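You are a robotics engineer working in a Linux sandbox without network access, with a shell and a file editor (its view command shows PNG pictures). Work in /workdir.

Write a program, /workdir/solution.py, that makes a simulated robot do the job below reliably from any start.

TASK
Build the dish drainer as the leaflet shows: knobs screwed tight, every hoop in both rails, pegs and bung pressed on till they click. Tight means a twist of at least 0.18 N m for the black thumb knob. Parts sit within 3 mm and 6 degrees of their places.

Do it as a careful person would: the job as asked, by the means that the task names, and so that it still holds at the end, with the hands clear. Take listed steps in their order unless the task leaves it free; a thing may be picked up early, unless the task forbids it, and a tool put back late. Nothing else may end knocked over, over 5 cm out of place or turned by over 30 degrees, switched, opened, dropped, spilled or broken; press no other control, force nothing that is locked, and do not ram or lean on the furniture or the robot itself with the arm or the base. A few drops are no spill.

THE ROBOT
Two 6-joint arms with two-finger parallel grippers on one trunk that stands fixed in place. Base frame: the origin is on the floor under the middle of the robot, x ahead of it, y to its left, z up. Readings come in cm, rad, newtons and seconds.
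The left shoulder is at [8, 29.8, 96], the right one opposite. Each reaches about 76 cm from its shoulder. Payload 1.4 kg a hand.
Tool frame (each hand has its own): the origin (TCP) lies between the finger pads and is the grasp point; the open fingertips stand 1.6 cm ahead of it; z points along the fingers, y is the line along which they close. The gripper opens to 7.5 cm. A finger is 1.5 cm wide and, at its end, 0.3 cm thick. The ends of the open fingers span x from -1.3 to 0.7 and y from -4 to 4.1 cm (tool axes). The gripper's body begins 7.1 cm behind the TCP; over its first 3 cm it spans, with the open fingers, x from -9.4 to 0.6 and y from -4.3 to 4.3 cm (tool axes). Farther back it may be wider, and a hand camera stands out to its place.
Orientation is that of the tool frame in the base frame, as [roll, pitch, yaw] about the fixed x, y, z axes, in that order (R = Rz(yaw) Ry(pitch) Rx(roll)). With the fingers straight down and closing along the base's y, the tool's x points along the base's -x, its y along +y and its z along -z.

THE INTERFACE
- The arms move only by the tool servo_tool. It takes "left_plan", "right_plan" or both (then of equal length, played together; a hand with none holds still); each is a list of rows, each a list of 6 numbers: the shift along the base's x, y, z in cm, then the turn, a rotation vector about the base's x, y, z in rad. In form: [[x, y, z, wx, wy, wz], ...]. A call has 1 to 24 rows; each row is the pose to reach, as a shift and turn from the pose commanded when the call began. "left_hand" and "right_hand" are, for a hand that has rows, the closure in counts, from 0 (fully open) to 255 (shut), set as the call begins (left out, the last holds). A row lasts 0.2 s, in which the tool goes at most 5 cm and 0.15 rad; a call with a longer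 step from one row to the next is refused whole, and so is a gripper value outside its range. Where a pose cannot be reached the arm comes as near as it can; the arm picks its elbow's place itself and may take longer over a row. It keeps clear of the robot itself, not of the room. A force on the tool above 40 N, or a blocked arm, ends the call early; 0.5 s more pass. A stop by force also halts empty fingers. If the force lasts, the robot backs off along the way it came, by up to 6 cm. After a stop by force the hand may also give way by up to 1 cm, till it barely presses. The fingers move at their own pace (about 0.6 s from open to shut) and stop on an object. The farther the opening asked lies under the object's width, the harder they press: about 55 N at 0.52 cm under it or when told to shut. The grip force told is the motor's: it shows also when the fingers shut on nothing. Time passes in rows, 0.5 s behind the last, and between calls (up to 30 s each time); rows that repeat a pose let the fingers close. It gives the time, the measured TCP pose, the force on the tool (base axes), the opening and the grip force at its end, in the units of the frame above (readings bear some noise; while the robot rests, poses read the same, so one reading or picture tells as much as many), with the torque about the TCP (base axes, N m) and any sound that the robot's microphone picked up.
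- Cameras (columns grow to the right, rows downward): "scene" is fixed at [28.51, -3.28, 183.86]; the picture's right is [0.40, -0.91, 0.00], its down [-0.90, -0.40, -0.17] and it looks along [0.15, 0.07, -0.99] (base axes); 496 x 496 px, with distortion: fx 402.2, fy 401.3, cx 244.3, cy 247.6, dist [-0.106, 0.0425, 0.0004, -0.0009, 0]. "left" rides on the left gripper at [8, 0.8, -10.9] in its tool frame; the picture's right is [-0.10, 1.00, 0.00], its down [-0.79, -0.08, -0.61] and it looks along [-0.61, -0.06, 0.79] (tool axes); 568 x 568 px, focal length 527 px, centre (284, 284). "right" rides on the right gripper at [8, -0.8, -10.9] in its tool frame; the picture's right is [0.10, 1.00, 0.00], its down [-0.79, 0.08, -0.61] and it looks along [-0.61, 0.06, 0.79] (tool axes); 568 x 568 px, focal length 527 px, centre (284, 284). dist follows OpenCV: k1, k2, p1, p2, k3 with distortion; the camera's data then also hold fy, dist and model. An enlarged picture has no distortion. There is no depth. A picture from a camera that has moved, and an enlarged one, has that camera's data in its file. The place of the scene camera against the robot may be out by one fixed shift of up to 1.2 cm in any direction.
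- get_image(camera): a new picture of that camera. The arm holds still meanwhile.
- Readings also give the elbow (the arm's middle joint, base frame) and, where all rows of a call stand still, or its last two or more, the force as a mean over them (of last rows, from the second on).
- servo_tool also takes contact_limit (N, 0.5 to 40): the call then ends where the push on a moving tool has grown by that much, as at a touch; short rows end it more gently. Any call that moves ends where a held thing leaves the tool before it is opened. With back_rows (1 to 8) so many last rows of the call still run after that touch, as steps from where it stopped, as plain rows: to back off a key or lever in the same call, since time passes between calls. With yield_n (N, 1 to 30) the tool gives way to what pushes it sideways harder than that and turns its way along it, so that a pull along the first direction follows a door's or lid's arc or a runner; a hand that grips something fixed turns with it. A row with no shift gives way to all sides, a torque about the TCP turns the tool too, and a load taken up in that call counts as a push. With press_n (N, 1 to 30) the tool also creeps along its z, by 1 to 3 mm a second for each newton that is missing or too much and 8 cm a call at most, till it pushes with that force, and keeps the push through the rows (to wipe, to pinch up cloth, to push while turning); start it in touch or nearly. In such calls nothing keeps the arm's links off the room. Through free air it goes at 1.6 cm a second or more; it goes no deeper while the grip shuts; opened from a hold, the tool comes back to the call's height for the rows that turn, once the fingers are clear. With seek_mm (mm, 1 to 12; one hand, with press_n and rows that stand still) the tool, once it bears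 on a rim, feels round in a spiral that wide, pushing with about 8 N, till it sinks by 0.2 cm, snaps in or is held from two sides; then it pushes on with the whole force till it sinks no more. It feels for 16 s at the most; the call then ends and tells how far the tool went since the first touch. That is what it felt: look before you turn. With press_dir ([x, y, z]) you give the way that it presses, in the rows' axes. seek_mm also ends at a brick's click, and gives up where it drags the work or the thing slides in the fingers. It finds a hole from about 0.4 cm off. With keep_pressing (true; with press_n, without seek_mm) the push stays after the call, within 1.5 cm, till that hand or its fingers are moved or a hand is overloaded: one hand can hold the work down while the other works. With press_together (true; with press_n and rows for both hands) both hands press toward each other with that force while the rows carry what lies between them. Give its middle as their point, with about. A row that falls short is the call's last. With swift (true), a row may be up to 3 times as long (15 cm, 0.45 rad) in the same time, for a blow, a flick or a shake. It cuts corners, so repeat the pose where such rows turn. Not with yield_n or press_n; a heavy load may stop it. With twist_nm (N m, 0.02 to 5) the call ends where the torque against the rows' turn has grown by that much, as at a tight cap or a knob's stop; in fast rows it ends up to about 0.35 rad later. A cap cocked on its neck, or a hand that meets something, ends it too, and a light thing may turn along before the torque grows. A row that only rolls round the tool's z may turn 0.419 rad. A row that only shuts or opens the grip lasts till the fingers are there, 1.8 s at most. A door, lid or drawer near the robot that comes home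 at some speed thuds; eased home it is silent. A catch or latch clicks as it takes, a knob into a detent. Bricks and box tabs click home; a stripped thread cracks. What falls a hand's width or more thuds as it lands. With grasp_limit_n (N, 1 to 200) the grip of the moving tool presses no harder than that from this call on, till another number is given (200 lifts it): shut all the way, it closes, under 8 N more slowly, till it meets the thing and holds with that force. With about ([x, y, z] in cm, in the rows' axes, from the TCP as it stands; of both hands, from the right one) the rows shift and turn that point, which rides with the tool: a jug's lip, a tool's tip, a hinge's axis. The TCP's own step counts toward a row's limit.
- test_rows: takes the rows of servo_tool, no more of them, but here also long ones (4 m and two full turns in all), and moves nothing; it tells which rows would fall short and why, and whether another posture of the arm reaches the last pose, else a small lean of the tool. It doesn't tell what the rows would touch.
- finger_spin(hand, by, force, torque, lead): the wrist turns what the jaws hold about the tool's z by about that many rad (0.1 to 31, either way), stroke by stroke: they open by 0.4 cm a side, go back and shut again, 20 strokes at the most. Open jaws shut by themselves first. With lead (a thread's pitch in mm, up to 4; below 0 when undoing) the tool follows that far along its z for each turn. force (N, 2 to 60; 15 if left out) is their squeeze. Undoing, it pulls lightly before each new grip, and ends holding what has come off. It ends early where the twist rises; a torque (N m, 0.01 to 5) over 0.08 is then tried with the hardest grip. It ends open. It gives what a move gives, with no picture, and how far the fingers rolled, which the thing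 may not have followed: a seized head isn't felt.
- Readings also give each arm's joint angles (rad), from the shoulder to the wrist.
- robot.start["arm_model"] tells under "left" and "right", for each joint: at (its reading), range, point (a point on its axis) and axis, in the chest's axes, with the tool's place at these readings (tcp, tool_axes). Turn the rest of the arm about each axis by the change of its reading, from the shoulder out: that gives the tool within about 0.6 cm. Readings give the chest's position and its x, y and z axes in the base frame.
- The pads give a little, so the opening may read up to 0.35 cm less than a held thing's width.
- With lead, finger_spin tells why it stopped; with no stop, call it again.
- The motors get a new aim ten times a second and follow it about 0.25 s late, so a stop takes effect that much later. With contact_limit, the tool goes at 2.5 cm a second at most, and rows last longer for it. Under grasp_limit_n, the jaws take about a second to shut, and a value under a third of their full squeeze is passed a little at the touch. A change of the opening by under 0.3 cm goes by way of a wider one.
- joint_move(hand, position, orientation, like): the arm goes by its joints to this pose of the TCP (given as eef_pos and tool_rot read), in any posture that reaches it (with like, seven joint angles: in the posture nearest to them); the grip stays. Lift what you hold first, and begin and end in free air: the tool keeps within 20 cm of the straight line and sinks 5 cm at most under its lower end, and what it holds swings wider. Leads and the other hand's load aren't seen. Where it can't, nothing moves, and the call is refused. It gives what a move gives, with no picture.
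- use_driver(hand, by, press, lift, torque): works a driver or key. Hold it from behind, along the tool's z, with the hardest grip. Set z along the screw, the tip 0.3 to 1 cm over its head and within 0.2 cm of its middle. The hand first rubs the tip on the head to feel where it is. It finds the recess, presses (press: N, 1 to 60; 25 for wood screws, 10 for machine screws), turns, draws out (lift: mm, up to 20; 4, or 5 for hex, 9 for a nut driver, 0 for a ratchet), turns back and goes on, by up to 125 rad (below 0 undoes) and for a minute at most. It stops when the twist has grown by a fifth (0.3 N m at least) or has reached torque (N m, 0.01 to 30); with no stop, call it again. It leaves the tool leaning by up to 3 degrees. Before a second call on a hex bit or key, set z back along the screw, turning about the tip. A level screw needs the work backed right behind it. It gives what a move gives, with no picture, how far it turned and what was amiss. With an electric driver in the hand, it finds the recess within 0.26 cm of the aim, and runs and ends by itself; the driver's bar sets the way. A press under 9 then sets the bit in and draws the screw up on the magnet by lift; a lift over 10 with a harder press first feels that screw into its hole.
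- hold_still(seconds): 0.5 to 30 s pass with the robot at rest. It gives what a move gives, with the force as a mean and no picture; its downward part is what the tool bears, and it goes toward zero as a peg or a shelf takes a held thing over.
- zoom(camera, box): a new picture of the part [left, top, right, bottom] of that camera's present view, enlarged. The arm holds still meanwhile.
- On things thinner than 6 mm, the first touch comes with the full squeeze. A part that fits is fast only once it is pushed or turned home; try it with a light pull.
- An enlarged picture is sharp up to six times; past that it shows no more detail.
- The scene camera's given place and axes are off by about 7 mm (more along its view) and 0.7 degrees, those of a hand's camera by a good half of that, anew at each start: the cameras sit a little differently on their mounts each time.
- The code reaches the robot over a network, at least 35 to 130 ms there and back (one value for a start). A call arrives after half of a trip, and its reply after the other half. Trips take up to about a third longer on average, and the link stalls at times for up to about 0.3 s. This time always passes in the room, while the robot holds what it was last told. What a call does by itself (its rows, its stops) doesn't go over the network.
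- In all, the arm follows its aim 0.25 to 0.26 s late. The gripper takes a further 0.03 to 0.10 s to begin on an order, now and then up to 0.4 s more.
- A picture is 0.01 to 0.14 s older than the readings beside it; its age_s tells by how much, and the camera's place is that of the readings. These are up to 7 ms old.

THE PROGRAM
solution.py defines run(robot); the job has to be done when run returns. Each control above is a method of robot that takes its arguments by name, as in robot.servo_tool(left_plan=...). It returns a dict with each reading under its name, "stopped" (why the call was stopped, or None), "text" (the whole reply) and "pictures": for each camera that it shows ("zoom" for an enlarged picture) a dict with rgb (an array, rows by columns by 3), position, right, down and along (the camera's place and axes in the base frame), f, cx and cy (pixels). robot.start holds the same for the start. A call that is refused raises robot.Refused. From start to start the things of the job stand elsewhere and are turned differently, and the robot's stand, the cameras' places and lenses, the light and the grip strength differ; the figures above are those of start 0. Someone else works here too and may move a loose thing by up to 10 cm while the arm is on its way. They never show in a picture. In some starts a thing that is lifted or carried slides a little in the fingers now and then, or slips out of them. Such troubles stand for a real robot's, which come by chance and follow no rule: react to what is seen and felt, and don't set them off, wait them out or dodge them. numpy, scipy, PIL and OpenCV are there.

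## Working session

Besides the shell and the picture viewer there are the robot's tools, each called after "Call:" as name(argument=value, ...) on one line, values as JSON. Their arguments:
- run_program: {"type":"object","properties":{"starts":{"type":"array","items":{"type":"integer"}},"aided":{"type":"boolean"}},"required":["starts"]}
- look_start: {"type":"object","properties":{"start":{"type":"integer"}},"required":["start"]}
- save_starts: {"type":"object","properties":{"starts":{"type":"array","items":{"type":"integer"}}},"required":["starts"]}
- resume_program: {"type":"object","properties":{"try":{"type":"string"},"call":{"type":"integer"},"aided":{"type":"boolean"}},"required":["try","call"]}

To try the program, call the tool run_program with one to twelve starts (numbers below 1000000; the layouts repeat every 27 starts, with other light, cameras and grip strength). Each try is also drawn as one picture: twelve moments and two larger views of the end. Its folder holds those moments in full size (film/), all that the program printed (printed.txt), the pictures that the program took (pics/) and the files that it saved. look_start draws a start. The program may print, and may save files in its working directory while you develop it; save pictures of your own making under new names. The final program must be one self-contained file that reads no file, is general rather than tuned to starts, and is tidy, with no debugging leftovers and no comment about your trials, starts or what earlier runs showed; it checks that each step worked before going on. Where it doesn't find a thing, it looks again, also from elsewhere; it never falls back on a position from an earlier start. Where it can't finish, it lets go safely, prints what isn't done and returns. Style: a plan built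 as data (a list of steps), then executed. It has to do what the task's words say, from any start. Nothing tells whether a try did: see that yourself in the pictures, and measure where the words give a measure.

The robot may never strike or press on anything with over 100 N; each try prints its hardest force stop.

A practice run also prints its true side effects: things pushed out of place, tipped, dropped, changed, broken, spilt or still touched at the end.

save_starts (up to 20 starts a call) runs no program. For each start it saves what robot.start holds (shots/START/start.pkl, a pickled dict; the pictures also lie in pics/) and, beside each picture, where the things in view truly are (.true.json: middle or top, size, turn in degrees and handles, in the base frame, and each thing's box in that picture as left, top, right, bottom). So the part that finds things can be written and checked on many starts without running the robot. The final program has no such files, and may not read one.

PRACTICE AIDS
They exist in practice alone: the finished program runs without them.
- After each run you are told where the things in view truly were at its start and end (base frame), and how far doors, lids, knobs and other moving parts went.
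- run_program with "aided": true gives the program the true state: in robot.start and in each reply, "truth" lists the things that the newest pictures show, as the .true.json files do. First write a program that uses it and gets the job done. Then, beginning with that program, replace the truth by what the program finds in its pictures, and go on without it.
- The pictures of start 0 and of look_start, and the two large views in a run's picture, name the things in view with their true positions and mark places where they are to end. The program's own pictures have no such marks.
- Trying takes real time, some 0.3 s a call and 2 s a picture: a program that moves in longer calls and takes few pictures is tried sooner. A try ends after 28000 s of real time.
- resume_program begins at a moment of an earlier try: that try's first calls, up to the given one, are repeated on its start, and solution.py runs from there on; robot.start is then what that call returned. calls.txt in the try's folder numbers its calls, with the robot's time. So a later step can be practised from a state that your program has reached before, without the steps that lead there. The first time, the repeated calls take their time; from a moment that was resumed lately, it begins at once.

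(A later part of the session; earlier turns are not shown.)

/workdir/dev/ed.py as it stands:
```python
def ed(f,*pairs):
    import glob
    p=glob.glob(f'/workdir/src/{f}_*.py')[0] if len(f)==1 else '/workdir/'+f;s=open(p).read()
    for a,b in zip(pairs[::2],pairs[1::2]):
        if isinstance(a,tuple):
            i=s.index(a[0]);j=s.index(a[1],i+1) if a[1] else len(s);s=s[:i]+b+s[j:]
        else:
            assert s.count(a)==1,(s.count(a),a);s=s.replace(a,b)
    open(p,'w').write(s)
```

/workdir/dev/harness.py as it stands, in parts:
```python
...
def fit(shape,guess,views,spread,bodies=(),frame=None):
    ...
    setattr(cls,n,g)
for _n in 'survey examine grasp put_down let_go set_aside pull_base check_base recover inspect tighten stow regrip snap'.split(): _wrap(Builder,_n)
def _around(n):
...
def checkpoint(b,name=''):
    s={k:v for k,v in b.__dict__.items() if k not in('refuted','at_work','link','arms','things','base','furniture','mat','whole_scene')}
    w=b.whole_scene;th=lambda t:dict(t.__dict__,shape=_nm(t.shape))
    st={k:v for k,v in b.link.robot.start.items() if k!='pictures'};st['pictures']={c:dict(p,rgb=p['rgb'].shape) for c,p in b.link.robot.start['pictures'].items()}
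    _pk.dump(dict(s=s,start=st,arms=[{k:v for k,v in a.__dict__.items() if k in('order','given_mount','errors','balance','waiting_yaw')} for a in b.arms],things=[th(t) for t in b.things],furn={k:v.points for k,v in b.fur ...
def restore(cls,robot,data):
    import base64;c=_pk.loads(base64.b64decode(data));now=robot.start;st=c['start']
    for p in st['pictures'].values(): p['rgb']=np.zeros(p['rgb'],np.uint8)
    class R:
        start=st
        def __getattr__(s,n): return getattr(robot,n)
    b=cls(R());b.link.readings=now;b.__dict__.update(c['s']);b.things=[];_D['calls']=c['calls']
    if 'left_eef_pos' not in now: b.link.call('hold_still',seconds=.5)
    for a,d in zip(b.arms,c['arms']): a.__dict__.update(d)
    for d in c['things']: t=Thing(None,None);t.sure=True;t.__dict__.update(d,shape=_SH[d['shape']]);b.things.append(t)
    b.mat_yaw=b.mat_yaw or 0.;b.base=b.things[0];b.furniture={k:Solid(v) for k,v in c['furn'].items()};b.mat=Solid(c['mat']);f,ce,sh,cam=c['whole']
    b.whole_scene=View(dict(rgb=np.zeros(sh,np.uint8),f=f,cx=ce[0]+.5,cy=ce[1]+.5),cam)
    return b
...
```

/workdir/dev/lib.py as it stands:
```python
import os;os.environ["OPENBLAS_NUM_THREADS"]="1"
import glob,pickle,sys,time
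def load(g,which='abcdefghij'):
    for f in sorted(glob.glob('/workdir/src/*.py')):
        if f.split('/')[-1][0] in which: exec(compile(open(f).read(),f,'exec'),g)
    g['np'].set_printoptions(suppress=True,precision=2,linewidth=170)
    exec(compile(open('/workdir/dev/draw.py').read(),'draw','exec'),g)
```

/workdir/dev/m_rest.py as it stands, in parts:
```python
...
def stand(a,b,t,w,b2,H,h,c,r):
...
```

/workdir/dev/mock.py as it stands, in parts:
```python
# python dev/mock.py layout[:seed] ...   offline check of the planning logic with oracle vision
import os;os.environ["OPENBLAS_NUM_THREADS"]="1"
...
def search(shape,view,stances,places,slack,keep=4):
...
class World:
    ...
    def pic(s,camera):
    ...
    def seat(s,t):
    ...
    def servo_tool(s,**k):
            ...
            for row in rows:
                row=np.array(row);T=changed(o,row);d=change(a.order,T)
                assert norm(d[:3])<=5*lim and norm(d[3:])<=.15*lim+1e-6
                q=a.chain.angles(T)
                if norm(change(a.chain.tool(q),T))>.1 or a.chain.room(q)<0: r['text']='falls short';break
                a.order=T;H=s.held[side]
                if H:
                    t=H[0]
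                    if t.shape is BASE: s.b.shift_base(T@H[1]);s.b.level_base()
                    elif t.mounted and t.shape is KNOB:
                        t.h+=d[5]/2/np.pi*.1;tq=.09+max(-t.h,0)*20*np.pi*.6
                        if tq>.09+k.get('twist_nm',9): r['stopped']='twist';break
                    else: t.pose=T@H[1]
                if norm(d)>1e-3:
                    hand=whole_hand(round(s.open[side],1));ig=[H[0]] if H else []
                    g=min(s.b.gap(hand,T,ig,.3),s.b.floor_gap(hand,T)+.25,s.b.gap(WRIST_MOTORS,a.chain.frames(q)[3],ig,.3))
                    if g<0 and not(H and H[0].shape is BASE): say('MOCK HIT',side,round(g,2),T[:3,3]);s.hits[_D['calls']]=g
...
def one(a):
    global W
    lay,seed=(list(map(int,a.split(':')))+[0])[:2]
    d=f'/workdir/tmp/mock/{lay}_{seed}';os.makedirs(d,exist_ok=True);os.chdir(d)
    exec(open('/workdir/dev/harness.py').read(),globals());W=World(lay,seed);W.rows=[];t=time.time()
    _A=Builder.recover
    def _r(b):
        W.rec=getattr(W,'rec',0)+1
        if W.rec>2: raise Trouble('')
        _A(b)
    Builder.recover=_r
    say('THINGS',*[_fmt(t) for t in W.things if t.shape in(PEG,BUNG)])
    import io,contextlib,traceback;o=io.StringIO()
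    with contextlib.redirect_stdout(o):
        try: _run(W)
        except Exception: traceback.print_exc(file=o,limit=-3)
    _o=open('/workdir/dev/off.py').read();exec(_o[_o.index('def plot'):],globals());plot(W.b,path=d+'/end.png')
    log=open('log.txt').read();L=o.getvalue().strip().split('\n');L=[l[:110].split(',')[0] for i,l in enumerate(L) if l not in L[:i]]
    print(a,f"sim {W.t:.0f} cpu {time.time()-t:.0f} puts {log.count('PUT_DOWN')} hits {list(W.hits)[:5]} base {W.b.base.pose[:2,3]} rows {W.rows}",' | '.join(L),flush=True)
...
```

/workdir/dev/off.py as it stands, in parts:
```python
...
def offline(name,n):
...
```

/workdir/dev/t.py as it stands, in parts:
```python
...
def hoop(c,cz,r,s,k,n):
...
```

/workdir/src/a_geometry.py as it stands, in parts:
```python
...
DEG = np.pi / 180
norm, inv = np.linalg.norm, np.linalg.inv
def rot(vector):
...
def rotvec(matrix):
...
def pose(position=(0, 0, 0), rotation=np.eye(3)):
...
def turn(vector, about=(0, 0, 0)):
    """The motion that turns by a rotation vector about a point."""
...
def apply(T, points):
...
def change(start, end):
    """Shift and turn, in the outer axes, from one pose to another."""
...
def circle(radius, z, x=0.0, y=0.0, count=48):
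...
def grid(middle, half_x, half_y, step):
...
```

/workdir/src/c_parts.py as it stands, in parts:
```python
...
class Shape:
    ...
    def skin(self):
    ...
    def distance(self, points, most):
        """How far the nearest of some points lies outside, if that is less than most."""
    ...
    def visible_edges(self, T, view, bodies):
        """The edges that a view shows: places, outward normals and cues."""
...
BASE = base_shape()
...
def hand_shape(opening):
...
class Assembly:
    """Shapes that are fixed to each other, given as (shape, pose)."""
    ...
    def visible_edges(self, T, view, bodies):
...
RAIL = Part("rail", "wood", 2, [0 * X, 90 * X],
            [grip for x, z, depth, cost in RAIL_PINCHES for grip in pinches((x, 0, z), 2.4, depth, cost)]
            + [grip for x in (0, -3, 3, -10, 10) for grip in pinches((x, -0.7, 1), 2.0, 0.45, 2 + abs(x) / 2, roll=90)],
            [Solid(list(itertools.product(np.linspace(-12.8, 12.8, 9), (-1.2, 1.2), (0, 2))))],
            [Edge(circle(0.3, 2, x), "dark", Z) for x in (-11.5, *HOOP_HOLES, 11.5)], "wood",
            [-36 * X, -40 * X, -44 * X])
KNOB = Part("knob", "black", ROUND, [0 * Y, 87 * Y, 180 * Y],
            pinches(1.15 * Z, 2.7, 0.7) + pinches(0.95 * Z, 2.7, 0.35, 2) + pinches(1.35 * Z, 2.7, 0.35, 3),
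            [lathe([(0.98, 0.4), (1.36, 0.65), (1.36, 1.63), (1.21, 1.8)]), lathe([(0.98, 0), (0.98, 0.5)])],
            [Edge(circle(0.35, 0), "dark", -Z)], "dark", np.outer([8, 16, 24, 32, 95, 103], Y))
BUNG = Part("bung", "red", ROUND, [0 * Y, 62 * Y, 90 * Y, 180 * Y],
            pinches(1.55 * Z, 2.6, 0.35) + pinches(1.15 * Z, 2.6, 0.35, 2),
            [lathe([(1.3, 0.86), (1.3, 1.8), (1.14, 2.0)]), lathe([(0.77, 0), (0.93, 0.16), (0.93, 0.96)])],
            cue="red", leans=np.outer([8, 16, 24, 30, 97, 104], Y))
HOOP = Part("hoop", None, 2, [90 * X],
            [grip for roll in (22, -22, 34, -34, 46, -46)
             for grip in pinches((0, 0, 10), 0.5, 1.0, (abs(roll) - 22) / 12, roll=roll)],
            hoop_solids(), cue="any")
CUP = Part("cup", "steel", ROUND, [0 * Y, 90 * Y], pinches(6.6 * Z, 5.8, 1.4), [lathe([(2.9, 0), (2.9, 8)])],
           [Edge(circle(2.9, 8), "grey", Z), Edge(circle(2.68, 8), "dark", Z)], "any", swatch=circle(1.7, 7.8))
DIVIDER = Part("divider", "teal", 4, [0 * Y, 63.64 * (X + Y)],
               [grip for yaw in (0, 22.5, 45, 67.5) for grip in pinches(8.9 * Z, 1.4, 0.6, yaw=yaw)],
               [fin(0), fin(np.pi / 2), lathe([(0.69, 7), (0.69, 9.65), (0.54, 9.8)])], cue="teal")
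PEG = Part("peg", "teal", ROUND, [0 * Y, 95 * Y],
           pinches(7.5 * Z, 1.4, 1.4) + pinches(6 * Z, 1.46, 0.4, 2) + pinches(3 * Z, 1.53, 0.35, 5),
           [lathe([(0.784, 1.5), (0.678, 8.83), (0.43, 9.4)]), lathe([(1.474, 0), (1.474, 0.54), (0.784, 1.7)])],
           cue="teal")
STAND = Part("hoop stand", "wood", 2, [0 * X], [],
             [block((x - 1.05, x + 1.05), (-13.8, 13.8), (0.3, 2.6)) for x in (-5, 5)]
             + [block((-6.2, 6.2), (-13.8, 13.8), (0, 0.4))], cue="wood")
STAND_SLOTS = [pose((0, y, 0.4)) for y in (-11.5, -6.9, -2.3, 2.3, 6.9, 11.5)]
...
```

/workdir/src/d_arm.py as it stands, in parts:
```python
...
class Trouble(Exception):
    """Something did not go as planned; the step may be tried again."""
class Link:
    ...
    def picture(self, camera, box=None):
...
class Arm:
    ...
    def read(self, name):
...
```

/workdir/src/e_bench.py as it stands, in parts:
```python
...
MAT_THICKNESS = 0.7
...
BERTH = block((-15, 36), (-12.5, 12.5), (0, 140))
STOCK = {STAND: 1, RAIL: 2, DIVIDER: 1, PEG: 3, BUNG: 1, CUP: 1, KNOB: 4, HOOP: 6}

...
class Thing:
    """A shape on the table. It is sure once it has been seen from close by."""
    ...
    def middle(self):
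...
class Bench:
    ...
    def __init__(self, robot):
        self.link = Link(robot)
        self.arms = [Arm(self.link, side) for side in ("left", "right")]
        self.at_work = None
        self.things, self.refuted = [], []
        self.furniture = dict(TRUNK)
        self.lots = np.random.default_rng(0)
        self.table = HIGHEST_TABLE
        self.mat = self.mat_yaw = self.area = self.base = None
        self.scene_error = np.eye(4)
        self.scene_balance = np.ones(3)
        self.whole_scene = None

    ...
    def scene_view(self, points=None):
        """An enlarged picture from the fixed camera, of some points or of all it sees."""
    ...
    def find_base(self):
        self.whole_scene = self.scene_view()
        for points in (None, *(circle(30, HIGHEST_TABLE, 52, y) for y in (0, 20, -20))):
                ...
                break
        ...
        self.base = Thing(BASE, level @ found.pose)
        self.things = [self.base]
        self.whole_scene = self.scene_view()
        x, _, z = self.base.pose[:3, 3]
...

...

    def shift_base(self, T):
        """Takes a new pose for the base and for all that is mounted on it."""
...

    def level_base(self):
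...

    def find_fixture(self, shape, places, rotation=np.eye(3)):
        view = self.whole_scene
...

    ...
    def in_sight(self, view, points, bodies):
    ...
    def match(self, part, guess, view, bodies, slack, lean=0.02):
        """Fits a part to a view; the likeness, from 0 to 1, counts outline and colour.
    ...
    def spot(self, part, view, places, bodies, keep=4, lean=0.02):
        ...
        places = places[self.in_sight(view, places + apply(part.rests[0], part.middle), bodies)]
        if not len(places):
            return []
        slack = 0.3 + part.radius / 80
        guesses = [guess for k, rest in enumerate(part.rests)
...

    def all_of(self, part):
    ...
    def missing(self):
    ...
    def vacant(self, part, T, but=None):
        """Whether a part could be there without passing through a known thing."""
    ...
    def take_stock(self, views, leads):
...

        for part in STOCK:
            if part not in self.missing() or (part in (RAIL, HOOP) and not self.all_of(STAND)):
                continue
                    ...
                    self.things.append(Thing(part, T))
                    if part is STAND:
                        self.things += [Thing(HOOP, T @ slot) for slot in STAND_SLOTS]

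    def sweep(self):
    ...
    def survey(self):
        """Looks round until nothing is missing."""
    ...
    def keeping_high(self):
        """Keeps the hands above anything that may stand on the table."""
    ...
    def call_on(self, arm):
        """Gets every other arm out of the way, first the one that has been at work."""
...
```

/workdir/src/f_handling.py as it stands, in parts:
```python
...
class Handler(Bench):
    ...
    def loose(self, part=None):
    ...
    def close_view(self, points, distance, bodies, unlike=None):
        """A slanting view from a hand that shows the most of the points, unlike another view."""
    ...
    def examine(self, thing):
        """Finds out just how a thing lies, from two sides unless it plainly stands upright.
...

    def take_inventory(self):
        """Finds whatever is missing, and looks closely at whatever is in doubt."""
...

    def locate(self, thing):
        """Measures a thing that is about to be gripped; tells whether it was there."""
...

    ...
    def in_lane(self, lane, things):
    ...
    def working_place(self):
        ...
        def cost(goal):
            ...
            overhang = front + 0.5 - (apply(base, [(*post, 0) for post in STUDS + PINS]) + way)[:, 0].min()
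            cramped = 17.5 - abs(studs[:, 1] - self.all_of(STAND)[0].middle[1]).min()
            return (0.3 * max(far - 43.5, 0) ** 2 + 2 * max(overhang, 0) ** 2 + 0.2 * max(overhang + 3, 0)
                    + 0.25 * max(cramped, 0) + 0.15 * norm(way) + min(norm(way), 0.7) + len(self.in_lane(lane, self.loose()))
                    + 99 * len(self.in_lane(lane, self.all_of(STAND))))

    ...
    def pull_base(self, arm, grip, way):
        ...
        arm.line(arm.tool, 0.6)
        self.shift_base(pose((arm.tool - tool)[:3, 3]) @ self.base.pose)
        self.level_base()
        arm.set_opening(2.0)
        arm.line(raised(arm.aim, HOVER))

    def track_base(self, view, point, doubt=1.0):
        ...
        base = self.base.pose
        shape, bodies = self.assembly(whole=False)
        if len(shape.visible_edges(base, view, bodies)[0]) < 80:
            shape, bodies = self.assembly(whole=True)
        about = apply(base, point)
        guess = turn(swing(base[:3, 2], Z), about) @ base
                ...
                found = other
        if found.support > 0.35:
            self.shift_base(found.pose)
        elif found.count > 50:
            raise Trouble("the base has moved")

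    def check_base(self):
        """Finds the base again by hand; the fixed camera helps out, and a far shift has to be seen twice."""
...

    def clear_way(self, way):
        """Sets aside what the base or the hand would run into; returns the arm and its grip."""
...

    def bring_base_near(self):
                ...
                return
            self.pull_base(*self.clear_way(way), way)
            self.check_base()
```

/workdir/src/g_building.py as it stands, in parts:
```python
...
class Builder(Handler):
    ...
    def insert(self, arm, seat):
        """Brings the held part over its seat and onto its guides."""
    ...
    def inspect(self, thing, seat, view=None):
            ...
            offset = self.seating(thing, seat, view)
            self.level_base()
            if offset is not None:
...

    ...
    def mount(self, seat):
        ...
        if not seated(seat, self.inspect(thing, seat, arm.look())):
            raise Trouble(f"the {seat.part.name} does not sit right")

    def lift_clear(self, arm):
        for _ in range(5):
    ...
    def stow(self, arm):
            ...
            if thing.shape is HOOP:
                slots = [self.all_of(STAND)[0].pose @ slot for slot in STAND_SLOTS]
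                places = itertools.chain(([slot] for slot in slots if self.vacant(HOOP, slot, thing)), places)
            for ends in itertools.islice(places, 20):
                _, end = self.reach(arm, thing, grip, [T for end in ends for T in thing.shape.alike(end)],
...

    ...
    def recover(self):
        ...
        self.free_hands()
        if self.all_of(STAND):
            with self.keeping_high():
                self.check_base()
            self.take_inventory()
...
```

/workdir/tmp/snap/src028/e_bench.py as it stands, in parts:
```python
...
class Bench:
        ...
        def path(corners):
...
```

```bash
cd /workdir && cp -r src tmp/snap/src033b 2>/dev/null
python - <<'E'
import sys;sys.path.insert(0,'dev')
from ed import ed
ed('e',('    def shift_base(self, T):','    def find_fixture'),'''    def load(self, carrier):
        """The base or the hoop stand, followed by all that it carries."""
        if carrier is self.base:
            return [carrier] + [thing for thing in self.things if thing.mounted]
        return [carrier] + [hoop for hoop in self.all_of(HOOP) if not hoop.mounted and hoop.pose[2, 2] > 0.9]

    def shift_load(self, carrier, T):
        """Takes a new pose for a carrier, and moves what it carries along."""
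        motion = T @ inv(carrier.pose)
        for thing in self.load(carrier):
            thing.pose = motion @ thing.pose

    def level(self, carrier):
        T = carrier.pose
        self.shift_load(carrier, pose([*T[:2, 3], self.table + MAT_THICKNESS], rot(Z * math.atan2(T[1, 0], T[0, 0]))))

    def assembly(self, members):
        """Things as one shape with the pose of the first, and the bodies that may hide them."""
        shape = Assembly([(thing.shape, inv(members[0].pose) @ thing.pose) for thing in members])
        return shape, self.bodies(*members)

    def landmarks(self, carrier):
        """The things by which a carrier is known in a picture."""
        return [thing for thing in self.load(carrier)
                if not thing.mounted or thing.shape is RAIL or (thing.finished and thing.shape not in (HOOP, DIVIDER))]

    def refind(self, carrier, view):
        """Looks for the base or the stand anywhere near its last place; tells whether it was there."""
        self.level(carrier)
        shape, bodies = self.assembly(self.landmarks(carrier))
        T = carrier.pose
        stances = [pose(rotation=rot(Z * yaw * DEG) @ T[:3, :3]) for yaw in range(-24, 25, 2)]
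        fits = [fit(shape, guess, [view], (0.5, 0.5, 0.15, 0.2, 0.2, 1.5), bodies)
                for guess in [T] + search(shape, view, stances, grid(T[:3, 3], 12, 12, 0.6), 0.5, 8)]
        found = max(fits, key=lambda found: (found.support - 0.35) * found.count)
        if found.support > 0.45:
            self.shift_load(carrier, found.pose)
            self.level(carrier)
        return found.support > 0.45

''')
ed('f','''        self.shift_base(pose((arm.tool - tool)[:3, 3]) @ self.base.pose)
        self.level_base()
''','''        self.shift_load(self.base, pose((arm.tool - tool)[:3, 3]) @ self.base.pose)
        self.level(self.base)
''','''        shape, bodies = self.assembly(whole=False)
        if len(shape.visible_edges(base, view, bodies)[0]) < 80:
            shape, bodies = self.assembly(whole=True)
''','''        shape, bodies = self.assembly([thing for thing in self.load(self.base) if thing.shape in (BASE, RAIL)])
        if len(shape.visible_edges(base, view, bodies)[0]) < 80:
            shape, bodies = self.assembly(self.landmarks(self.base))
''','''        if found.support > 0.35:
            self.shift_base(found.pose)
''','''        if found.support > 0.27:
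            self.shift_load(self.base, found.pose)
''',('    def check_base(self):','    def clear_way'),'',
'    def take_inventory(self):','''    def check_place(self, carrier):
        """Finds the base or the stand by hand; the fixed camera helps out, and a far shift has to be seen twice."""
        view = None
        for _ in range(4):
            before = carrier.pose
            points = np.vstack([apply(thing.pose, thing.shape.skin[::9]) for thing in self.load(carrier)[:1]])
            view = self.close_view(points, 38, [], view)
            if not self.refind(carrier, view):
                self.call_on(None)
                self.refind(carrier, self.scene_view(apply(before, circle(32, 0))))
            elif norm(change(before, carrier.pose)[:3]) < 2.2:
                return view
        raise Trouble("the base or the hoop stand is not to be found")

    def take_inventory(self):''',
'''            self.pull_base(*self.clear_way(way), way)
            self.check_base()''','''            self.pull_base(*self.clear_way(way), way)
            self.check_place(self.base)''')
ed('g','self.level_base()','self.level(self.base)','self.check_base()','self.check_place(self.base)',
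'''            raise Trouble(f"the {seat.part.name} does not sit right")
''','''            raise Trouble(f"the {seat.part.name} does not sit right")
        thing.finished = True
''')
ed('dev/harness.py','pull_base check_base','pull_base check_place')
ed('dev/mock.py','s.b.shift_base(T@H[1]);s.b.level_base()','s.b.shift_load(t,T@H[1]);s.b.level(t)')
E
grep -n "shift_base\|level_base\|check_base\|refind_base\|assembly(whole" src/*.py dev/*.py
cat > tmp/st2.py <<'E'
exec(open('/workdir/dev/off.py').read())
import re,os,time
rng=np.random.default_rng(0)
for d in sorted(glob.glob('runs/033_*')):
    name=os.path.basename(d);log=open(d+'/log.txt').read()
    m=re.search(r'\[(\d+) p(\d+) \d+s\] CHECKPOINT (\d+) find the parts',log)
    if not m: continue
    b,R=offline(name,int(m.group(3)))
    T=R.D['truth'][0][2];T=T['things'] if isinstance(T,dict) else T
    base=[t for t in T if 'base' in t['name']][0];H=np.array([t['centre'] for t in T if 'hoop' in t['name']])
    tb=pose((*base['centre'][:2],74.7),rot(Z*(base['yaw']+90)*DEG))
    if norm(rotvec(inv(tb)@b.base.pose))>2: tb=tb@turn(Z*np.pi)
    st=b.all_of(STAND)[0];P0=st.pose
    for p in range(27,int(m.group(2))+1):
        k=[v for v in R.views if v['n']==p][-1]
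        if k['cam']=='scene': continue
        v=R.pic(p);sh=b.in_sight(v,apply(P0,STAND.inner),[]).mean()
        if sh<.6: continue
        b.shift_load(st,pose([*rng.uniform(-6,6,2),0])@P0);t=time.time()
        ok=b.refind(st,v);S=tb@inv(b.base.pose)@st.pose
        shape,bodies=b.assembly(b.landmarks(st));f=fit(shape,st.pose,[v],(.1,.1,.15,.2,.2,.3),bodies)
        L=[b.match(HOOP,h.pose,v,b.bodies(h),.1,.2).likeness for h in b.all_of(HOOP)]
        L2=[b.match(HOOP,h.pose@pose(2.3*Y),v,b.bodies(h),.1,.2).likeness for h in b.all_of(HOOP)]
        print(name,p,f'shown {sh:.2f} d {norm(v.eye-P0[:3,3]):.0f}',ok,f's {f.support:.2f}',(S[:3,3]-np.r_[H.mean(0)[:2],74.7]).round(2),'yaw',round(math.atan2(S[1,1],S[0,1])/DEG,1),np.round(L,2),np.round(L2,2),f'{time.time()-t:.1f}s')
E
python tmp/st2.py
```

```text
dev/t_track.py:8:        b=B[n];b.things=[t for t in b.things if t is b.base or t.mounted and not hasattr(t,'tmp')];b.shift_base(f['pose'])
dev/t_track.py:20:                b.shift_base(pose(size*unit(np.r_[rng.normal(size=2),0])+Z*rng.normal()*.15)@turn(Z*rng.normal()*size*2*DEG,apply(ref,pt))@ref)
033_start108 35 shown 0.83 d 65 True s 0.65 [ 0.07  0.23 -0.  ] yaw 179.7 [0.59 0.65 0.69 0.73 0.64 0.  ] [0.18 0.19 0.25 0.34 0.   0.  ] 3.5s
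033_start108 37 shown 0.94 d 45 True s 0.61 [-0.12  0.01 -0.  ] yaw -180.0 [0.   0.6  0.44 0.47 0.6  0.73] [0.   0.38 0.38 0.3  0.27 0.23] 3.2s
033_start108 40 shown 0.65 d 36 True s 0.57 [-0.1  -0.01 -0.  ] yaw 179.9 [0.57 0.44 0.59 0.62 0.68 0.  ] [0.23 0.21 0.16 0.13 0.09 0.  ] 3.5s
033_start108 41 shown 0.73 d 31 True s 0.72 [-0.11 -0.13 -0.  ] yaw -180.0 [0.62 0.66 0.73 0.79 0.73 0.72] [0.19 0.32 0.23 0.15 0.11 0.  ] 3.7s
033_start108 43 shown 1.00 d 81 True s 0.63 [ 0.    0.38 -0.  ] yaw 179.6 [0.   0.58 0.57 0.44 0.   0.  ] [0.2  0.15 0.09 0.1  0.   0.  ] 3.0s
033_start109 35 shown 0.62 d 72 True s 0.63 [-0.23  0.26  0.  ] yaw -179.9 [0.6  0.64 0.   0.   0.   0.61] [0.12 0.21 0.   0.   0.   0.32] 3.0s
033_start109 37 shown 0.98 d 46 True s 0.64 [-0.06  0.03  0.  ] yaw 179.9 [0.51 0.51 0.61 0.62 0.64 0.64] [0.24 0.29 0.34 0.36 0.27 0.23] 3.7s
033_start109 42 shown 0.85 d 57 True s 0.56 [0.27 0.06 0.  ] yaw -180.0 [0.6  0.   0.   0.63 0.68 0.57] [0.12 0.   0.3  0.23 0.29 0.11] 3.2s
033_start56 36 shown 0.69 d 40 True s 0.73 [-0.21 -0.04  0.  ] yaw -179.9 [0.   0.71 0.67 0.76 0.75 0.77] [0.07 0.26 0.2  0.22 0.17 0.36] 3.5s
033_start57 35 shown 0.83 d 61 True s 0.61 [0.17 0.3  0.  ] yaw -179.9 [0.   0.73 0.68 0.54 0.69 0.77] [0.15 0.34 0.15 0.19 0.09 0.07] 3.3s
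033_start57 39 shown 0.81 d 36 True s 0.64 [0.05 0.03 0.  ] yaw 179.8 [0.   0.   0.58 0.65 0.66 0.69] [0.   0.14 0.16 0.11 0.09 0.12] 3.4s
033_start57 60 shown 1.00 d 46 True s 0.67 [-0.05 -0.1   0.  ] yaw -179.8 [0.58 0.48 0.62 0.57 0.63 0.68] [0.16 0.25 0.27 0.2  0.3  0.13] 3.5s
033_start57 62 shown 0.83 d 34 True s 0.58 [ 0.   -0.08  0.  ] yaw 179.6 [0.55 0.44 0.64 0.67 0.7  0.  ] [0.23 0.18 0.13 0.1  0.09 0.  ] 3.6s
033_start57 64 shown 1.00 d 50 True s 0.57 [0.02 0.07 0.  ] yaw -179.9 [0.47 0.45 0.49 0.47 0.42 0.63] [0.43 0.37 0.33 0.3  0.29 0.3 ] 3.8s
033_start70 35 shown 0.75 d 35 True s 0.64 [-0.1   0.04 -0.  ] yaw -179.8 [0.   0.   0.   0.74 0.74 0.72] [0.   0.   0.12 0.15 0.15 0.19] 3.4s
033_start70 43 shown 0.77 d 42 True s 0.67 [-0.31  0.29 -0.  ] yaw -179.7 [0.7  0.63 0.63 0.7  0.37 0.59] [0.3  0.18 0.24 0.13 0.2  0.  ] 3.3s
033_start70 47 shown 0.60 d 61 True s 0.58 [-0.89  0.2  -0.  ] yaw 179.9 [0.   0.   0.   0.   0.45 0.  ] [0.   0.   0.   0.3  0.23 0.  ] 2.7s
033_start86 35 shown 0.96 d 71 True s 0.67 [-0.23 -0.15  0.  ] yaw 180.0 [0.4  0.49 0.58 0.63 0.71 0.73] [0.17 0.33 0.26 0.11 0.07 0.15] 3.2s
033_start86 38 shown 0.98 d 44 True s 0.72 [-0.12  0.33  0.  ] yaw -179.7 [0.61 0.51 0.69 0.68 0.78 0.75] [0.35 0.31 0.28 0.19 0.26 0.17] 3.8s
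033_start86 40 shown 0.71 d 63 True s 0.67 [0.35 0.12 0.  ] yaw 179.6 [0.71 0.7  0.73 0.   0.   0.6 ] [0.22 0.36 0.4  0.   0.   0.05] 3.0s
033_start88 36 shown 0.67 d 38 True s 0.70 [-0.42  0.17  0.  ] yaw -179.6 [0.44 0.54 0.69 0.75 0.72 0.  ] [0.1  0.38 0.26 0.21 0.25 0.  ] 3.4s
033_start88 40 shown 0.96 d 42 True s 0.63 [-0.37 -0.02  0.  ] yaw -179.7 [0.43 0.52 0.62 0.63 0.61 0.69] [0.24 0.28 0.33 0.18 0.15 0.12] 3.6s
033_start89 35 shown 0.94 d 50 True s 0.59 [0.24 0.25 0.  ] yaw -179.4 [0.54 0.58 0.32 0.58 0.68 0.59] [0.15 0.15 0.11 0.23 0.25 0.17] 3.2s
033_start89 39 shown 0.77 d 32 True s 0.62 [-0.31  0.14  0.  ] yaw -178.8 [0.57 0.73 0.71 0.74 0.75 0.  ] [0.11 0.18 0.14 0.25 0.   0.  ] 3.6s
033_start89 40 shown 0.75 d 75 True s 0.62 [4.23 0.57 0.  ] yaw -179.5 [0.   0.   0.   0.32 0.   0.  ] [0.   0.   0.   0.12 0.   0.  ] 2.5s
033_start91 35 shown 1.00 d 78 True s 0.63 [0.1  0.17 0.  ] yaw 179.6 [0.43 0.58 0.52 0.59 0.62 0.31] [0.27 0.22 0.28 0.41 0.35 0.  ] 3.3s
033_start91 39 shown 0.73 d 41 True s 0.64 [-0.23  0.31  0.  ] yaw -179.7 [0.55 0.59 0.63 0.64 0.   0.54] [0.16 0.17 0.18 0.16 0.04 0.03] 3.2s
033_start91 42 shown 0.98 d 49 True s 0.50 [-0.09  0.08  0.  ] yaw 180.0 [0.41 0.41 0.4  0.45 0.46 0.6 ] [0.4  0.31 0.28 0.27 0.36 0.29] 3.5s
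033_start91 43 shown 1.00 d 80 True s 0.50 [-0.45  0.35  0.  ] yaw -179.9 [0.49 0.52 0.6  0.27 0.   0.  ] [0.51 0.41 0.16 0.   0.   0.  ] 2.9s
033_start92 36 shown 1.00 d 55 True s 0.66 [-0.01  0.54  0.  ] yaw 179.8 [0.67 0.72 0.73 0.79 0.   0.  ] [0.19 0.14 0.23 0.31 0.   0.15] 3.3s
033_start92 39 shown 0.94 d 69 True s 0.65 [-0.03  0.24  0.  ] yaw 179.9 [0.57 0.65 0.7  0.72 0.71 0.  ] [0.18 0.16 0.16 0.29 0.34 0.  ] 3.3s
033_start94 36 shown 0.98 d 43 True s 0.64 [0.01 0.33 0.  ] yaw -179.3 [0.48 0.44 0.64 0.69 0.68 0.63] [0.15 0.2  0.2  0.15 0.14 0.15] 3.6s
033_start94 40 shown 0.94 d 71 True s 0.60 [-0.41  0.59  0.  ] yaw -178.9 [0.69 0.66 0.7  0.71 0.63 0.  ] [0.14 0.19 0.42 0.35 0.2  0.  ] 3.2s
033_start94 41 shown 0.88 d 49 True s 0.56 [-0.15  0.15  0.  ] yaw -178.8 [0.29 0.51 0.51 0.6  0.54 0.63] [0.   0.27 0.26 0.25 0.25 0.18] 3.5s
033_start94 42 shown 0.62 d 32 True s 0.53 [4.5  0.25 0.  ] yaw -179.1 [0.14 0.52 0.5  0.65 0.73 0.67] [0.15 0.24 0.29 0.23 0.19 0.  ] 3.2s
033_start96 35 shown 0.90 d 82 True s 0.61 [-0.6 -0.3  0. ] yaw 179.7 [0. 0. 0. 0. 0. 0.] [0. 0. 0. 0. 0. 0.] 2.4s
033_start96 36 shown 1.00 d 39 True s 0.63 [-0.05  0.28  0.  ] yaw -179.8 [0.56 0.64 0.53 0.68 0.68 0.69] [0.3  0.26 0.22 0.22 0.15 0.17] 3.6s
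033_start96 37 shown 0.73 d 66 True s 0.69 [-0.25  0.54  0.  ] yaw -179.9 [0.77 0.72 0.   0.   0.72 0.67] [0.24 0.29 0.   0.   0.25 0.17] 2.9s
033_start96 40 shown 0.71 d 48 False s 0.11 [1.39 6.16 0.  ] yaw -179.8 [0.   0.1  0.11 0.16 0.1  0.13] [0.   0.   0.11 0.1  0.12 0.13] 3.1s
```

```bash
cd /workdir && for r in runs/02[489]_* runs/033_*; do if grep -q "slipped\|leaves\|left the" $r/log.txt; then echo "== $r"; grep "GRASP\|slipped\|left the\|PULL_BASE" $r/log.txt | awk '{n++; l[n]=$0; if($0~/slipped|left the/) last=n} END{for(i=1;i<=last+1;i++) print l[i]}' | tr -s ' ' | cut -c1-110; fi; done
```

```text
== runs/024_start4
[125 p42 321s] GRASP rail@[39.54 12.47 75.16] T1 move(left c=4.0 g=0.00 z0=[ 0.01 -0. -1. ] to [43.5 51. 74.63
[134 p44 338s] REPLY servo_tool True ['stopped in row 13 (left hand): the held thing left the tool; the comman
[134 p44 338s] TROUBLE in put_down the left arm was stopped: stopped in row 13 (left hand): the held thing lef

== runs/028_start30
[121 p42 300s] GRASP rail@[42.38 16.31 75.02] T6 move(left c=3.6 g=0.50 z0=[ 0.1 -0.27 -0.96] to [46.49 55.5 7
[139 p46 335s] GRASP rail@[30.37 17.05 74.47] T3 move(left c=5.9 g=2.50 z0=[-0.06 -0.26 -0.96] to [46.49 60. 7
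[148 p48 350s] REPLY servo_tool True ['stopped in row 1 (left hand): the held thing left the tool; the command
[148 p48 350s] TROUBLE in put_down the left arm was stopped: stopped in row 1 (left hand): the held thing left
[157 p51 370s] GRASP rail@[30.54 16.92 74.46] T1 move(left c=5.9 g=2.50 z0=[-0.02 -0.26 -0.97] to [46.49 60. 7
== runs/028_start33
[134 p49 327s] GRASP rail@[36.75 0.11 74.75] T1 move(left c=6.1 g=0.00 z0=[ 0. 0.02 -1. ] to [42.01 37.49 74.0
[155 p54 377s] GRASP divider@[ 29.23 -15.1 74.73] T0 move(right c=2.7 g=0.25 z0=[ 0.12 0.06 -0.99] to [ 42.01 
[171 p58 407s] GRASP bung@[ 29.84 -26.12 74.69] T0 move(right c=5.8 g=1.00 z0=[-0.14 -0.48 -0.87] to [ 48.01 -
[184 p61 432s] PULL_BASE right [-11. -1. 0.]
[200 p63 464s] PULL_BASE right [-1. -1. 0.]
[215 p65 494s] PULL_BASE right [-1. -1. 0.]
[237 p69 544s] GRASP rail@[26.51 6.08 74.68] T2 move(left c=3.4 g=0.50 z0=[-0. -0.25 -0.97] to [47.23 -0.68 75
[247 p71 566s] REPLY servo_tool True ['stopped in row 2 (left hand): the held thing left the tool; the command
[273 p79 640s] GRASP rail@[25.96 5.8 75.21] T88 move(left c=11.9 g=2.50 z0=[-0.06 -0.26 -0.96] to [41.75 45.52
== runs/029_start55
[177 p59 414s] GRASP rail@[41.7 16.29 73.97] T1 move(left c=3.6 g=0.50 z0=[ 0.02 -0.26 -0.97] to [46.48 55.5 7
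[195 p63 451s] GRASP rail@[35.38 16.09 74.04] T1 move(left c=3.9 g=0.75 z0=[ 0.01 -0.38 -0.92] to [46.48 60. 7
[213 p67 485s] GRASP peg@[35.09 -0.38 74.14] T0 move(right c=2.7 g=0.25 z0=[ 0.08 0.1 -0.99] to [ 44.98 -34.5 
[232 p71 530s] GRASP knob@[43.15 -0.06 74.28] T3 move(right c=5.4 g=2.50 z0=[ 0.26 0.03 -0.97] to [ 37.48 -27.
[250 p75 572s] GRASP knob@[38.36 -8.61 74.19] T0 move(right c=3.8 g=1.00 z0=[ 0.5 0.02 -0.86] to [ 40.48 -37.5
[264 p78 602s] PULL_BASE left [-18. 2. 0.]
[283 p80 644s] PULL_BASE left [-2. 1. 0.]
[299 p82 676s] PULL_BASE left [-2. 1. 0.]
[323 p88 732s] GRASP rail@[46.46 60.27 73.22] T1 move(left c=13.5 g=2.50 z0=[ 0.26 0.02 -0.97] to [53.98 21. 7
[340 p92 767s] GRASP rail@[54.07 21.3 73.87] T5 move(left c=3.2 g=0.00 z0=[ 0.08 -0. -1. ] to [45.22 18.12 74.
[392 p104 859s] GRASP rail@[54.85 21. 73.8 ] T0 move(left c=3.5 g=0.00 z0=[ 0.01 -0. -1. ] to [45.15 17.89 74.
[446 p116 960s] GRASP rail@[54.77 20.92 73.79] T1 move(left c=3.4 g=0.00 z0=[ 0.02 -0. -1. ] to [45.22 17.82 7
[501 p128 1062s] GRASP rail@[54.81 20.86 73.8 ] T1 move(left c=3.4 g=0.00 z0=[ 0.02 -0. -1. ] to [45.21 17.91 
[553 p140 1153s] GRASP rail@[51.92 57.03 73.17] T2 move(left c=3.6 g=0.75 z0=[ 0.38 0.04 -0.92] to [35.24 17.8
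[563 p142 1179s] REPLY servo_tool True ['heard: thud', 'stopped in row 8 (left hand): the held thing left the 
[575 p146 1203s] GRASP rail@[38.89 16.95 74.66] T1 move(left c=2.7 g=0.00 z0=[ 0.01 0. -1. ] to [35.15 18.21 7
== runs/029_start56
[156 p55 377s] GRASP rail@[48.29 8.11 74.48] T1 move(left c=3.1 g=0.25 z0=[ 0.02 -0.13 -0.99] to [52.5 48.01 7
[173 p59 415s] GRASP rail@[39.08 12.34 74.43] T0 move(left c=3.6 g=0.50 z0=[-0.03 -0.26 -0.97] to [52.5 52.51 
[191 p63 455s] GRASP knob@[ 56.33 -19.99 74.68] T0 move(right c=3.0 g=0.00 z0=[ 0. -0. -1.] to [ 42. -40.49 74
[209 p67 496s] GRASP knob@[ 39.14 -11.56 74.68] T0 move(right c=2.6 g=0.25 z0=[ 0.12 0.06 -0.99] to [ 48. -40.
[225 p71 533s] GRASP knob@[ 44.6 -18.52 74.84] T0 move(right c=3.5 g=0.50 z0=[ 0.25 0.07 -0.97] to [ 43.5 -44.
[243 p75 573s] GRASP knob@[ 49.63 -15.75 74.68] T2 move(right c=4.1 g=0.25 z0=[ 0.15 0.02 -0.99] to [ 57. -34.
[257 p78 607s] PULL_BASE right [-18. -10. 0.]
[277 p81 656s] GRASP rail@[52.44 48.1 73.7 ] T1 move(left c=4.6 g=0.75 z0=[ 0.38 0.02 -0.92] to [50.32 -1.43 7
[289 p84 680s] REPLY servo_tool True ['stopped in row 8 (left hand): the held thing left the tool; the command
[305 p90 721s] GRASP rail@[50.05 -1.21 76.35] T88 move(right c=7.3 g=2.25 z0=[-0.02 0.14 -0.99] to [68.41 -8.9
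[314 p92 740s] REPLY servo_tool True ['stopped in row 1 (right hand): the held thing left the tool; the comman
[314 p92 740s] TROUBLE in put_down the right arm was stopped: stopped in row 1 (right hand): the held thing le
[329 p97 777s] GRASP rail@[49.98 -1.14 76.3 ] T88 move(right c=7.4 g=2.25 z0=[-0.03 0.13 -0.99] to [68.41 -8.9
== runs/029_start59
[140 p50 318s] GRASP rail@[37.25 3.44 73.18] T0 move(left c=2.5 g=0.00 z0=[ 0.01 -0. -1. ] to [42.02 46.51 72.
[158 p54 356s] GRASP rail@[30.51 8.07 73.2 ] T1 move(left c=2.6 g=0.00 z0=[-0.01 -0. -1. ] to [42.02 52.51 72.
[176 p58 396s] GRASP peg@[ 28.71 -22.82 73.36] T0 move(right c=2.4 g=0.00 z0=[-0. 0. -1.] to [ 42.02 -29.99 73
[193 p62 430s] GRASP knob@[ 33.49 -12.87 73.47] T0 move(right c=3.1 g=0.50 z0=[ 0.2 0.17 -0.97] to [ 46.52 -28
[206 p65 457s] PULL_BASE left [-15. -1. 0.]
[235 p69 524s] GRASP rail@[42.11 46.58 72.56] T1 move(left c=2.9 g=0.25 z0=[ 0.13 -0.01 -0.99] to [43.42 2.32 
[265 p77 580s] GRASP rail@[42.03 52.4 72.6 ] T0 move(left c=2.7 g=0.00 z0=[ 0. -0. -1.] to [33.38 2.7 73.95] x
[277 p80 607s] REPLY servo_tool True ['stopped in row 9 (left hand): the held thing left the tool; the command
[302 p86 669s] GRASP rail@[32.97 2.76 75.84] T5 move(left c=2.6 g=0.00 z0=[ 0.09 0.01 -1. ] to [33.43 2.82 73.
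== runs/029_start61
[136 p49 313s] GRASP rail@[37.23 10.93 73.38] T0 move(left c=3.0 g=0.50 z0=[ 0.01 -0.26 -0.97] to [49.5 52.5 7
[154 p53 350s] GRASP rail@[31.16 10.91 73.52] T1 move(left c=3.3 g=0.25 z0=[-0.01 -0.13 -0.99] to [42. 57. 72.
[163 p55 366s] REPLY servo_tool True ['stopped in row 1 (left hand): the held thing left the tool; the command
[163 p55 366s] TROUBLE in put_down the left arm was stopped: stopped in row 1 (left hand): the held thing left
[176 p58 394s] GRASP rail@[31.29 10.81 73.54] T1 move(left c=3.3 g=0.25 z0=[-0.01 -0.13 -0.99] to [42. 57. 72.
== runs/029_start64
[196 p68 444s] GRASP rail@[31.93 15.4 73.6 ] T1 move(left c=3.2 g=0.50 z0=[ 0.02 -0.26 -0.97] to [49.52 56.99 
[206 p70 463s] REPLY servo_tool True ['stopped in row 1 (left hand): the held thing left the tool; the command
[206 p70 463s] TROUBLE in put_down the left arm was stopped: stopped in row 1 (left hand): the held thing left
[215 p73 480s] GRASP rail@[32.08 15.54 73.63] T0 move(left c=3.1 g=0.50 z0=[-0.01 -0.26 -0.97] to [49.52 56.99
== runs/033_start108
[157 p53 370s] GRASP rail@[40.2 13.11 74.53] T3 move(left c=3.0 g=0.50 z0=[ 0.11 -0.25 -0.96] to [46.49 55.51 
[166 p55 385s] REPLY servo_tool True ['stopped in row 1 (left hand): the held thing left the tool; the command
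[166 p55 385s] TROUBLE in put_down the left arm was stopped: stopped in row 1 (left hand): the held thing left
[175 p58 401s] GRASP rail@[40.35 13.04 74.61] T1 move(left c=3.0 g=0.50 z0=[ 0.08 -0.25 -0.96] to [46.49 55.51
[192 p62 435s] GRASP rail@[30. 25.48 74.1 ] T0 move(left c=5.6 g=2.75 z0=[ 0.01 -0.38 -0.92] to [46.49 61.51 7
[209 p66 470s] GRASP peg@[32.44 2.36 74.69] T0 move(left c=2.7 g=0.00 z0=[-0. -0. -1.] to [34.49 49.51 74.79] 
[223 p69 502s] PULL_BASE left [-18. 1. 0.]
[245 p73 551s] GRASP rail@[46.58 55.4 73.77] T1 move(left c=3.2 g=0.50 z0=[ 0.26 -0.01 -0.97] to [44.09 16.7 7
[254 p75 569s] REPLY servo_tool True ['stopped in row 3 (left hand): the held thing left the tool; the command
[263 p78 586s] GRASP rail@[46.71 54.46 73.92] T0 move(left c=3.1 g=0.25 z0=[ 0.13 -0.01 -0.99] to [44.06 16.75
```

```bash
cd /workdir && python - <<'E'
import sys;sys.path.insert(0,'dev')
from ed import ed
ed('e',', KNOB: 4, HOOP: 6}',', KNOB: 4}',
'''        self.mat = self.mat_yaw = self.area = self.base = None
''','''        self.mat = self.mat_yaw = self.area = self.base = self.stand = None
''',
'''        return [carrier] + [hoop for hoop in self.all_of(HOOP) if not hoop.mounted and hoop.pose[2, 2] > 0.9]
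''','''        return [carrier] + [hoop for hoop in self.all_of(HOOP) if abs((inv(carrier.pose) @ hoop.pose)[0, 3]) < 2]
''',
'''        if not len(places):
            return []
''','''        if not len(places) or part is HOOP:
            return []
''',
'''(part in (RAIL, HOOP) and not self.all_of(STAND))''','''(part is RAIL and not self.stand)''',
'''                    if part is STAND:
''','''                    if part is STAND:
                        self.stand = self.things[-1]
''',
'''        self.things = [self.base]
''','''        self.things = [self.base]
''')
ed('f',('    def check_place(self, carrier):','    def locate'),'''    def check_place(self, carrier, view=None):
        """Finds the base or the stand by hand; the fixed camera helps out, and a far shift has to be seen twice."""
        for _ in range(4):
            before = carrier.pose
            view = self.close_view(apply(before, carrier.shape.skin[::9]), 38, [], view)
            if not self.refind(carrier, view):
                self.call_on(None)
                self.refind(carrier, self.scene_view(apply(before, circle(32, 0))))
            elif norm(change(before, carrier.pose)[:3]) < 2.2:
                return view
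        raise Trouble(f"the {'base' if carrier is self.base else 'hoop stand'} is not to be found")

    def empty_slots(self, but=None):
        hoops = [hoop for hoop in self.all_of(HOOP) if hoop is not but]
        return [T for T in self.stand.pose @ STAND_SLOTS if all(norm((T - hoop.pose)[:2, 3]) > 2 for hoop in hoops)]

    def examine_stand(self):
        """Measures the hoop stand, and looks in its slots for any hoop that is missed."""
        view = None
        for _ in range(3):
            view = self.check_place(self.stand, view)
            matches = [self.match(HOOP, slot, view, self.bodies(), 0.1, 0.2) for slot in self.empty_slots()]
            likely = sorted(matches, reverse=True)[:len(STAND_SLOTS) - len(self.all_of(HOOP))]
            self.things += [Thing(HOOP, found.pose) for found in likely if found.likeness > 0.42]
            if len(self.all_of(HOOP)) == len(STAND_SLOTS):
                self.stand.sure = True
                return
        raise Trouble("a hoop is not in the stand")

    def take_inventory(self):
        """Finds whatever is missing, and looks closely at whatever is in doubt."""
        with self.keeping_high():
            for _ in range(30):
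                if self.missing():
                    self.survey()
                elif doubtful := [thing for thing in self.loose() if not thing.sure]:
                    self.examine(min(doubtful, key=lambda thing: thing.middle[1]))
                elif not self.stand.sure or len(self.all_of(HOOP)) < len(STAND_SLOTS):
                    self.examine_stand()
                else:
                    return
        raise Trouble("the parts cannot be made out")

''','self.all_of(STAND)[0].middle','self.stand.middle','self.in_lane(lane, self.all_of(STAND))','self.in_lane(lane, [self.stand])')
ed('g','''                slots = [self.all_of(STAND)[0].pose @ slot for slot in STAND_SLOTS]
                places = itertools.chain(([slot] for slot in slots if self.vacant(HOOP, slot, thing)), places)
''','''                places = ([slot] for slot in self.empty_slots(thing))
''','if self.all_of(STAND):','if self.stand:')
ed('dev/harness.py',"'things','base',","'things','base','stand',","b.base=b.things[0];","b.base=b.things[0];b.stand=b.all_of(STAND)[0];")
E
cat > tmp/g.py <<'E'
exec(open('/workdir/dev/off.py').read())
import time
t=time.time()
for p in (RAIL,KNOB,BUNG,HOOP,CUP,DIVIDER,PEG):
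    bad={}
    for g in p.grips:
        if hand_shape(round(g.width+.3,1)).distance(apply(inv(g.tool),p.skin),.1)<=0: bad.setdefault((tuple(g.point),g.width,round(g.cost-abs(g.pitch)/30,1)),[]).append(int(g.pitch))
    print(p.name,len(p.grips),time.time()-t)
    for k,v in bad.items(): print('  ',[float(x) for x in k[0]],k[1:],sorted(set(v)))
E
python tmp/g.py
```

```text
rail 768 0.04392671585083008
   [0.0, 0.0, 1.1] (2.4, np.float64(0.0)) [-105, -97, -90, -82, -75, -67, -60, -52, -45, -37, -30, 82, 90, 97, 105, 112, 120, 127, 135, 142, 150]
   [-3.0, 0.0, 1.1] (2.4, np.float64(1.5)) [-97, -90, -82, -75, -67, -60, -52, -45, -37, 82, 90, 97, 105, 112, 120, 127, 135, 142]
   [3.0, 0.0, 1.1] (2.4, np.float64(1.5)) [-105, -97, -90, -82, -75, -67, -60, -52, -45, -37, 82, 90, 97, 105, 112, 120, 127, 135, 142, 150]
   [-8.0, 0.0, 1.1] (2.4, np.float64(4.0)) [-105, -97, -90, -82, -75, -67, -60, -52, -45, -37, -30]
   [8.0, 0.0, 1.1] (2.4, np.float64(4.0)) [82, 90, 97, 105, 112, 120, 127, 135, 142, 150]
   [-11.5, 0.0, 1.1] (2.4, np.float64(5.8)) [-105, -97, -90, -82, -75, -67, -60, -52, -45, -37, -30]
   [11.5, 0.0, 1.1] (2.4, np.float64(5.8)) [82, 90, 97, 105, 112, 120, 127, 135, 142, 150]
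   [0.0, 0.0, 1.6] (2.4, np.float64(2.0)) [-105, -97, -90, -82, -75, -67, -60, -52, -45, -37, 82, 90, 97, 105, 112, 120, 127, 135, 142, 150]
   [-3.0, 0.0, 1.6] (2.4, np.float64(3.5)) [-105, -97, -90, -82, -75, -67, -60, -52, -45, -37, 82, 90, 97, 105, 112, 120, 127, 135, 142, 150]
   [3.0, 0.0, 1.6] (2.4, np.float64(3.5)) [-105, -97, -90, -82, -75, -67, -60, -52, -45, -37, 82, 90, 97, 105, 112, 120, 127, 135, 142, 150]
   [0.0, 0.0, 1.65] (2.4, np.float64(4.0)) [-105, -97, -90, -82, -75, -67, -60, -52, -45, -37, 82, 90, 97, 105, 112, 120, 127, 135, 142, 150]
   [0.0, -0.7, 1.0] (2.0, np.float64(2.0)) [-105, -97, -90, -82, -75, -67, -60, -52, -45, -37, 82, 90, 97, 105, 112, 120, 127, 135, 142, 150]
   [-3.0, -0.7, 1.0] (2.0, np.float64(3.5)) [-105, -97, -90, -82, -75, -67, -60, -52, -45, -37, 82, 90, 97, 105, 112, 120, 127, 135, 142, 150]
   [3.0, -0.7, 1.0] (2.0, np.float64(3.5)) [-112, -105, -97, -90, -82, -75, -67, -60, -52, -45, 82, 90, 97, 105, 112, 120, 127, 135, 142, 150]
   [-10.0, -0.7, 1.0] (2.0, np.float64(7.0)) [-105, -97, -90, -82, -75, -67, -60, -52, -45, -37]
   [10.0, -0.7, 1.0] (2.0, np.float64(7.0)) [82, 90, 97, 105, 112, 120, 127, 135, 142, 150]
knob 144 0.056574344635009766
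bung 96 0.06736612319946289
hoop 288 0.09830975532531738
   [0.0, 0.0, 10.0] (0.5, np.float64(0.0)) [-180, -172, -165, -157, -150, -142, -135, -127, -120, -112, -105, -97, -90, -82, -75, -67, -60, -52, -45, 97, 105, 112, 120, 127, 135, 142, 150, 157, 165, 172]
   [0.0, 0.0, 10.0] (0.5, np.float64(1.0)) [-180, -172, -165, -157, -150, -142, -135, -127, -120, -112, -105, -97, -90, -82, -75, -67, -60, -52, -45, -37, 97, 105, 112, 120, 127, 135, 142, 150, 157, 165, 172]
   [0.0, 0.0, 10.0] (0.5, np.float64(2.0)) [-180, -142, -135, -127, -120, -112, -105, -97, -90, -82, -75, -67, -60, -52, -45, -37, 90, 97, 105, 112, 120, 127, 135, 142, 150, 157, 165, 172]
cup 48 0.10938262939453125
   [0.0, 0.0, 6.6] (5.8, np.float64(0.0)) [-180, -172, -165, -157, -150, -142, -135, -127, -120, 142, 150, 157, 165, 172]
divider 192 0.1333310604095459
   [0.0, 0.0, 8.9] (1.4, np.float64(0.0)) [-180, -172, -165, -157, -150, -142, -135, -127, -120, -112, -105, -97, -90, -82, -75, 120, 127, 135, 142, 150, 157, 165, 172]
peg 144 0.15250778198242188
   [0.0, 0.0, 7.5] (1.4, np.float64(0.0)) [-180, -172, -165, -157, -150, -142, -135, -127, -120, 165, 172]
   [0.0, 0.0, 6.0] (1.46, np.float64(2.0)) [-180, -172, -165, -157, -150, -142, -135, -127, 172]
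   [0.0, 0.0, 3.0] (1.53, np.float64(5.0)) [-180, -172, -165, -157, -150, -142, -135, -127, -120, -112, -105, 150, 157, 165, 172]
```

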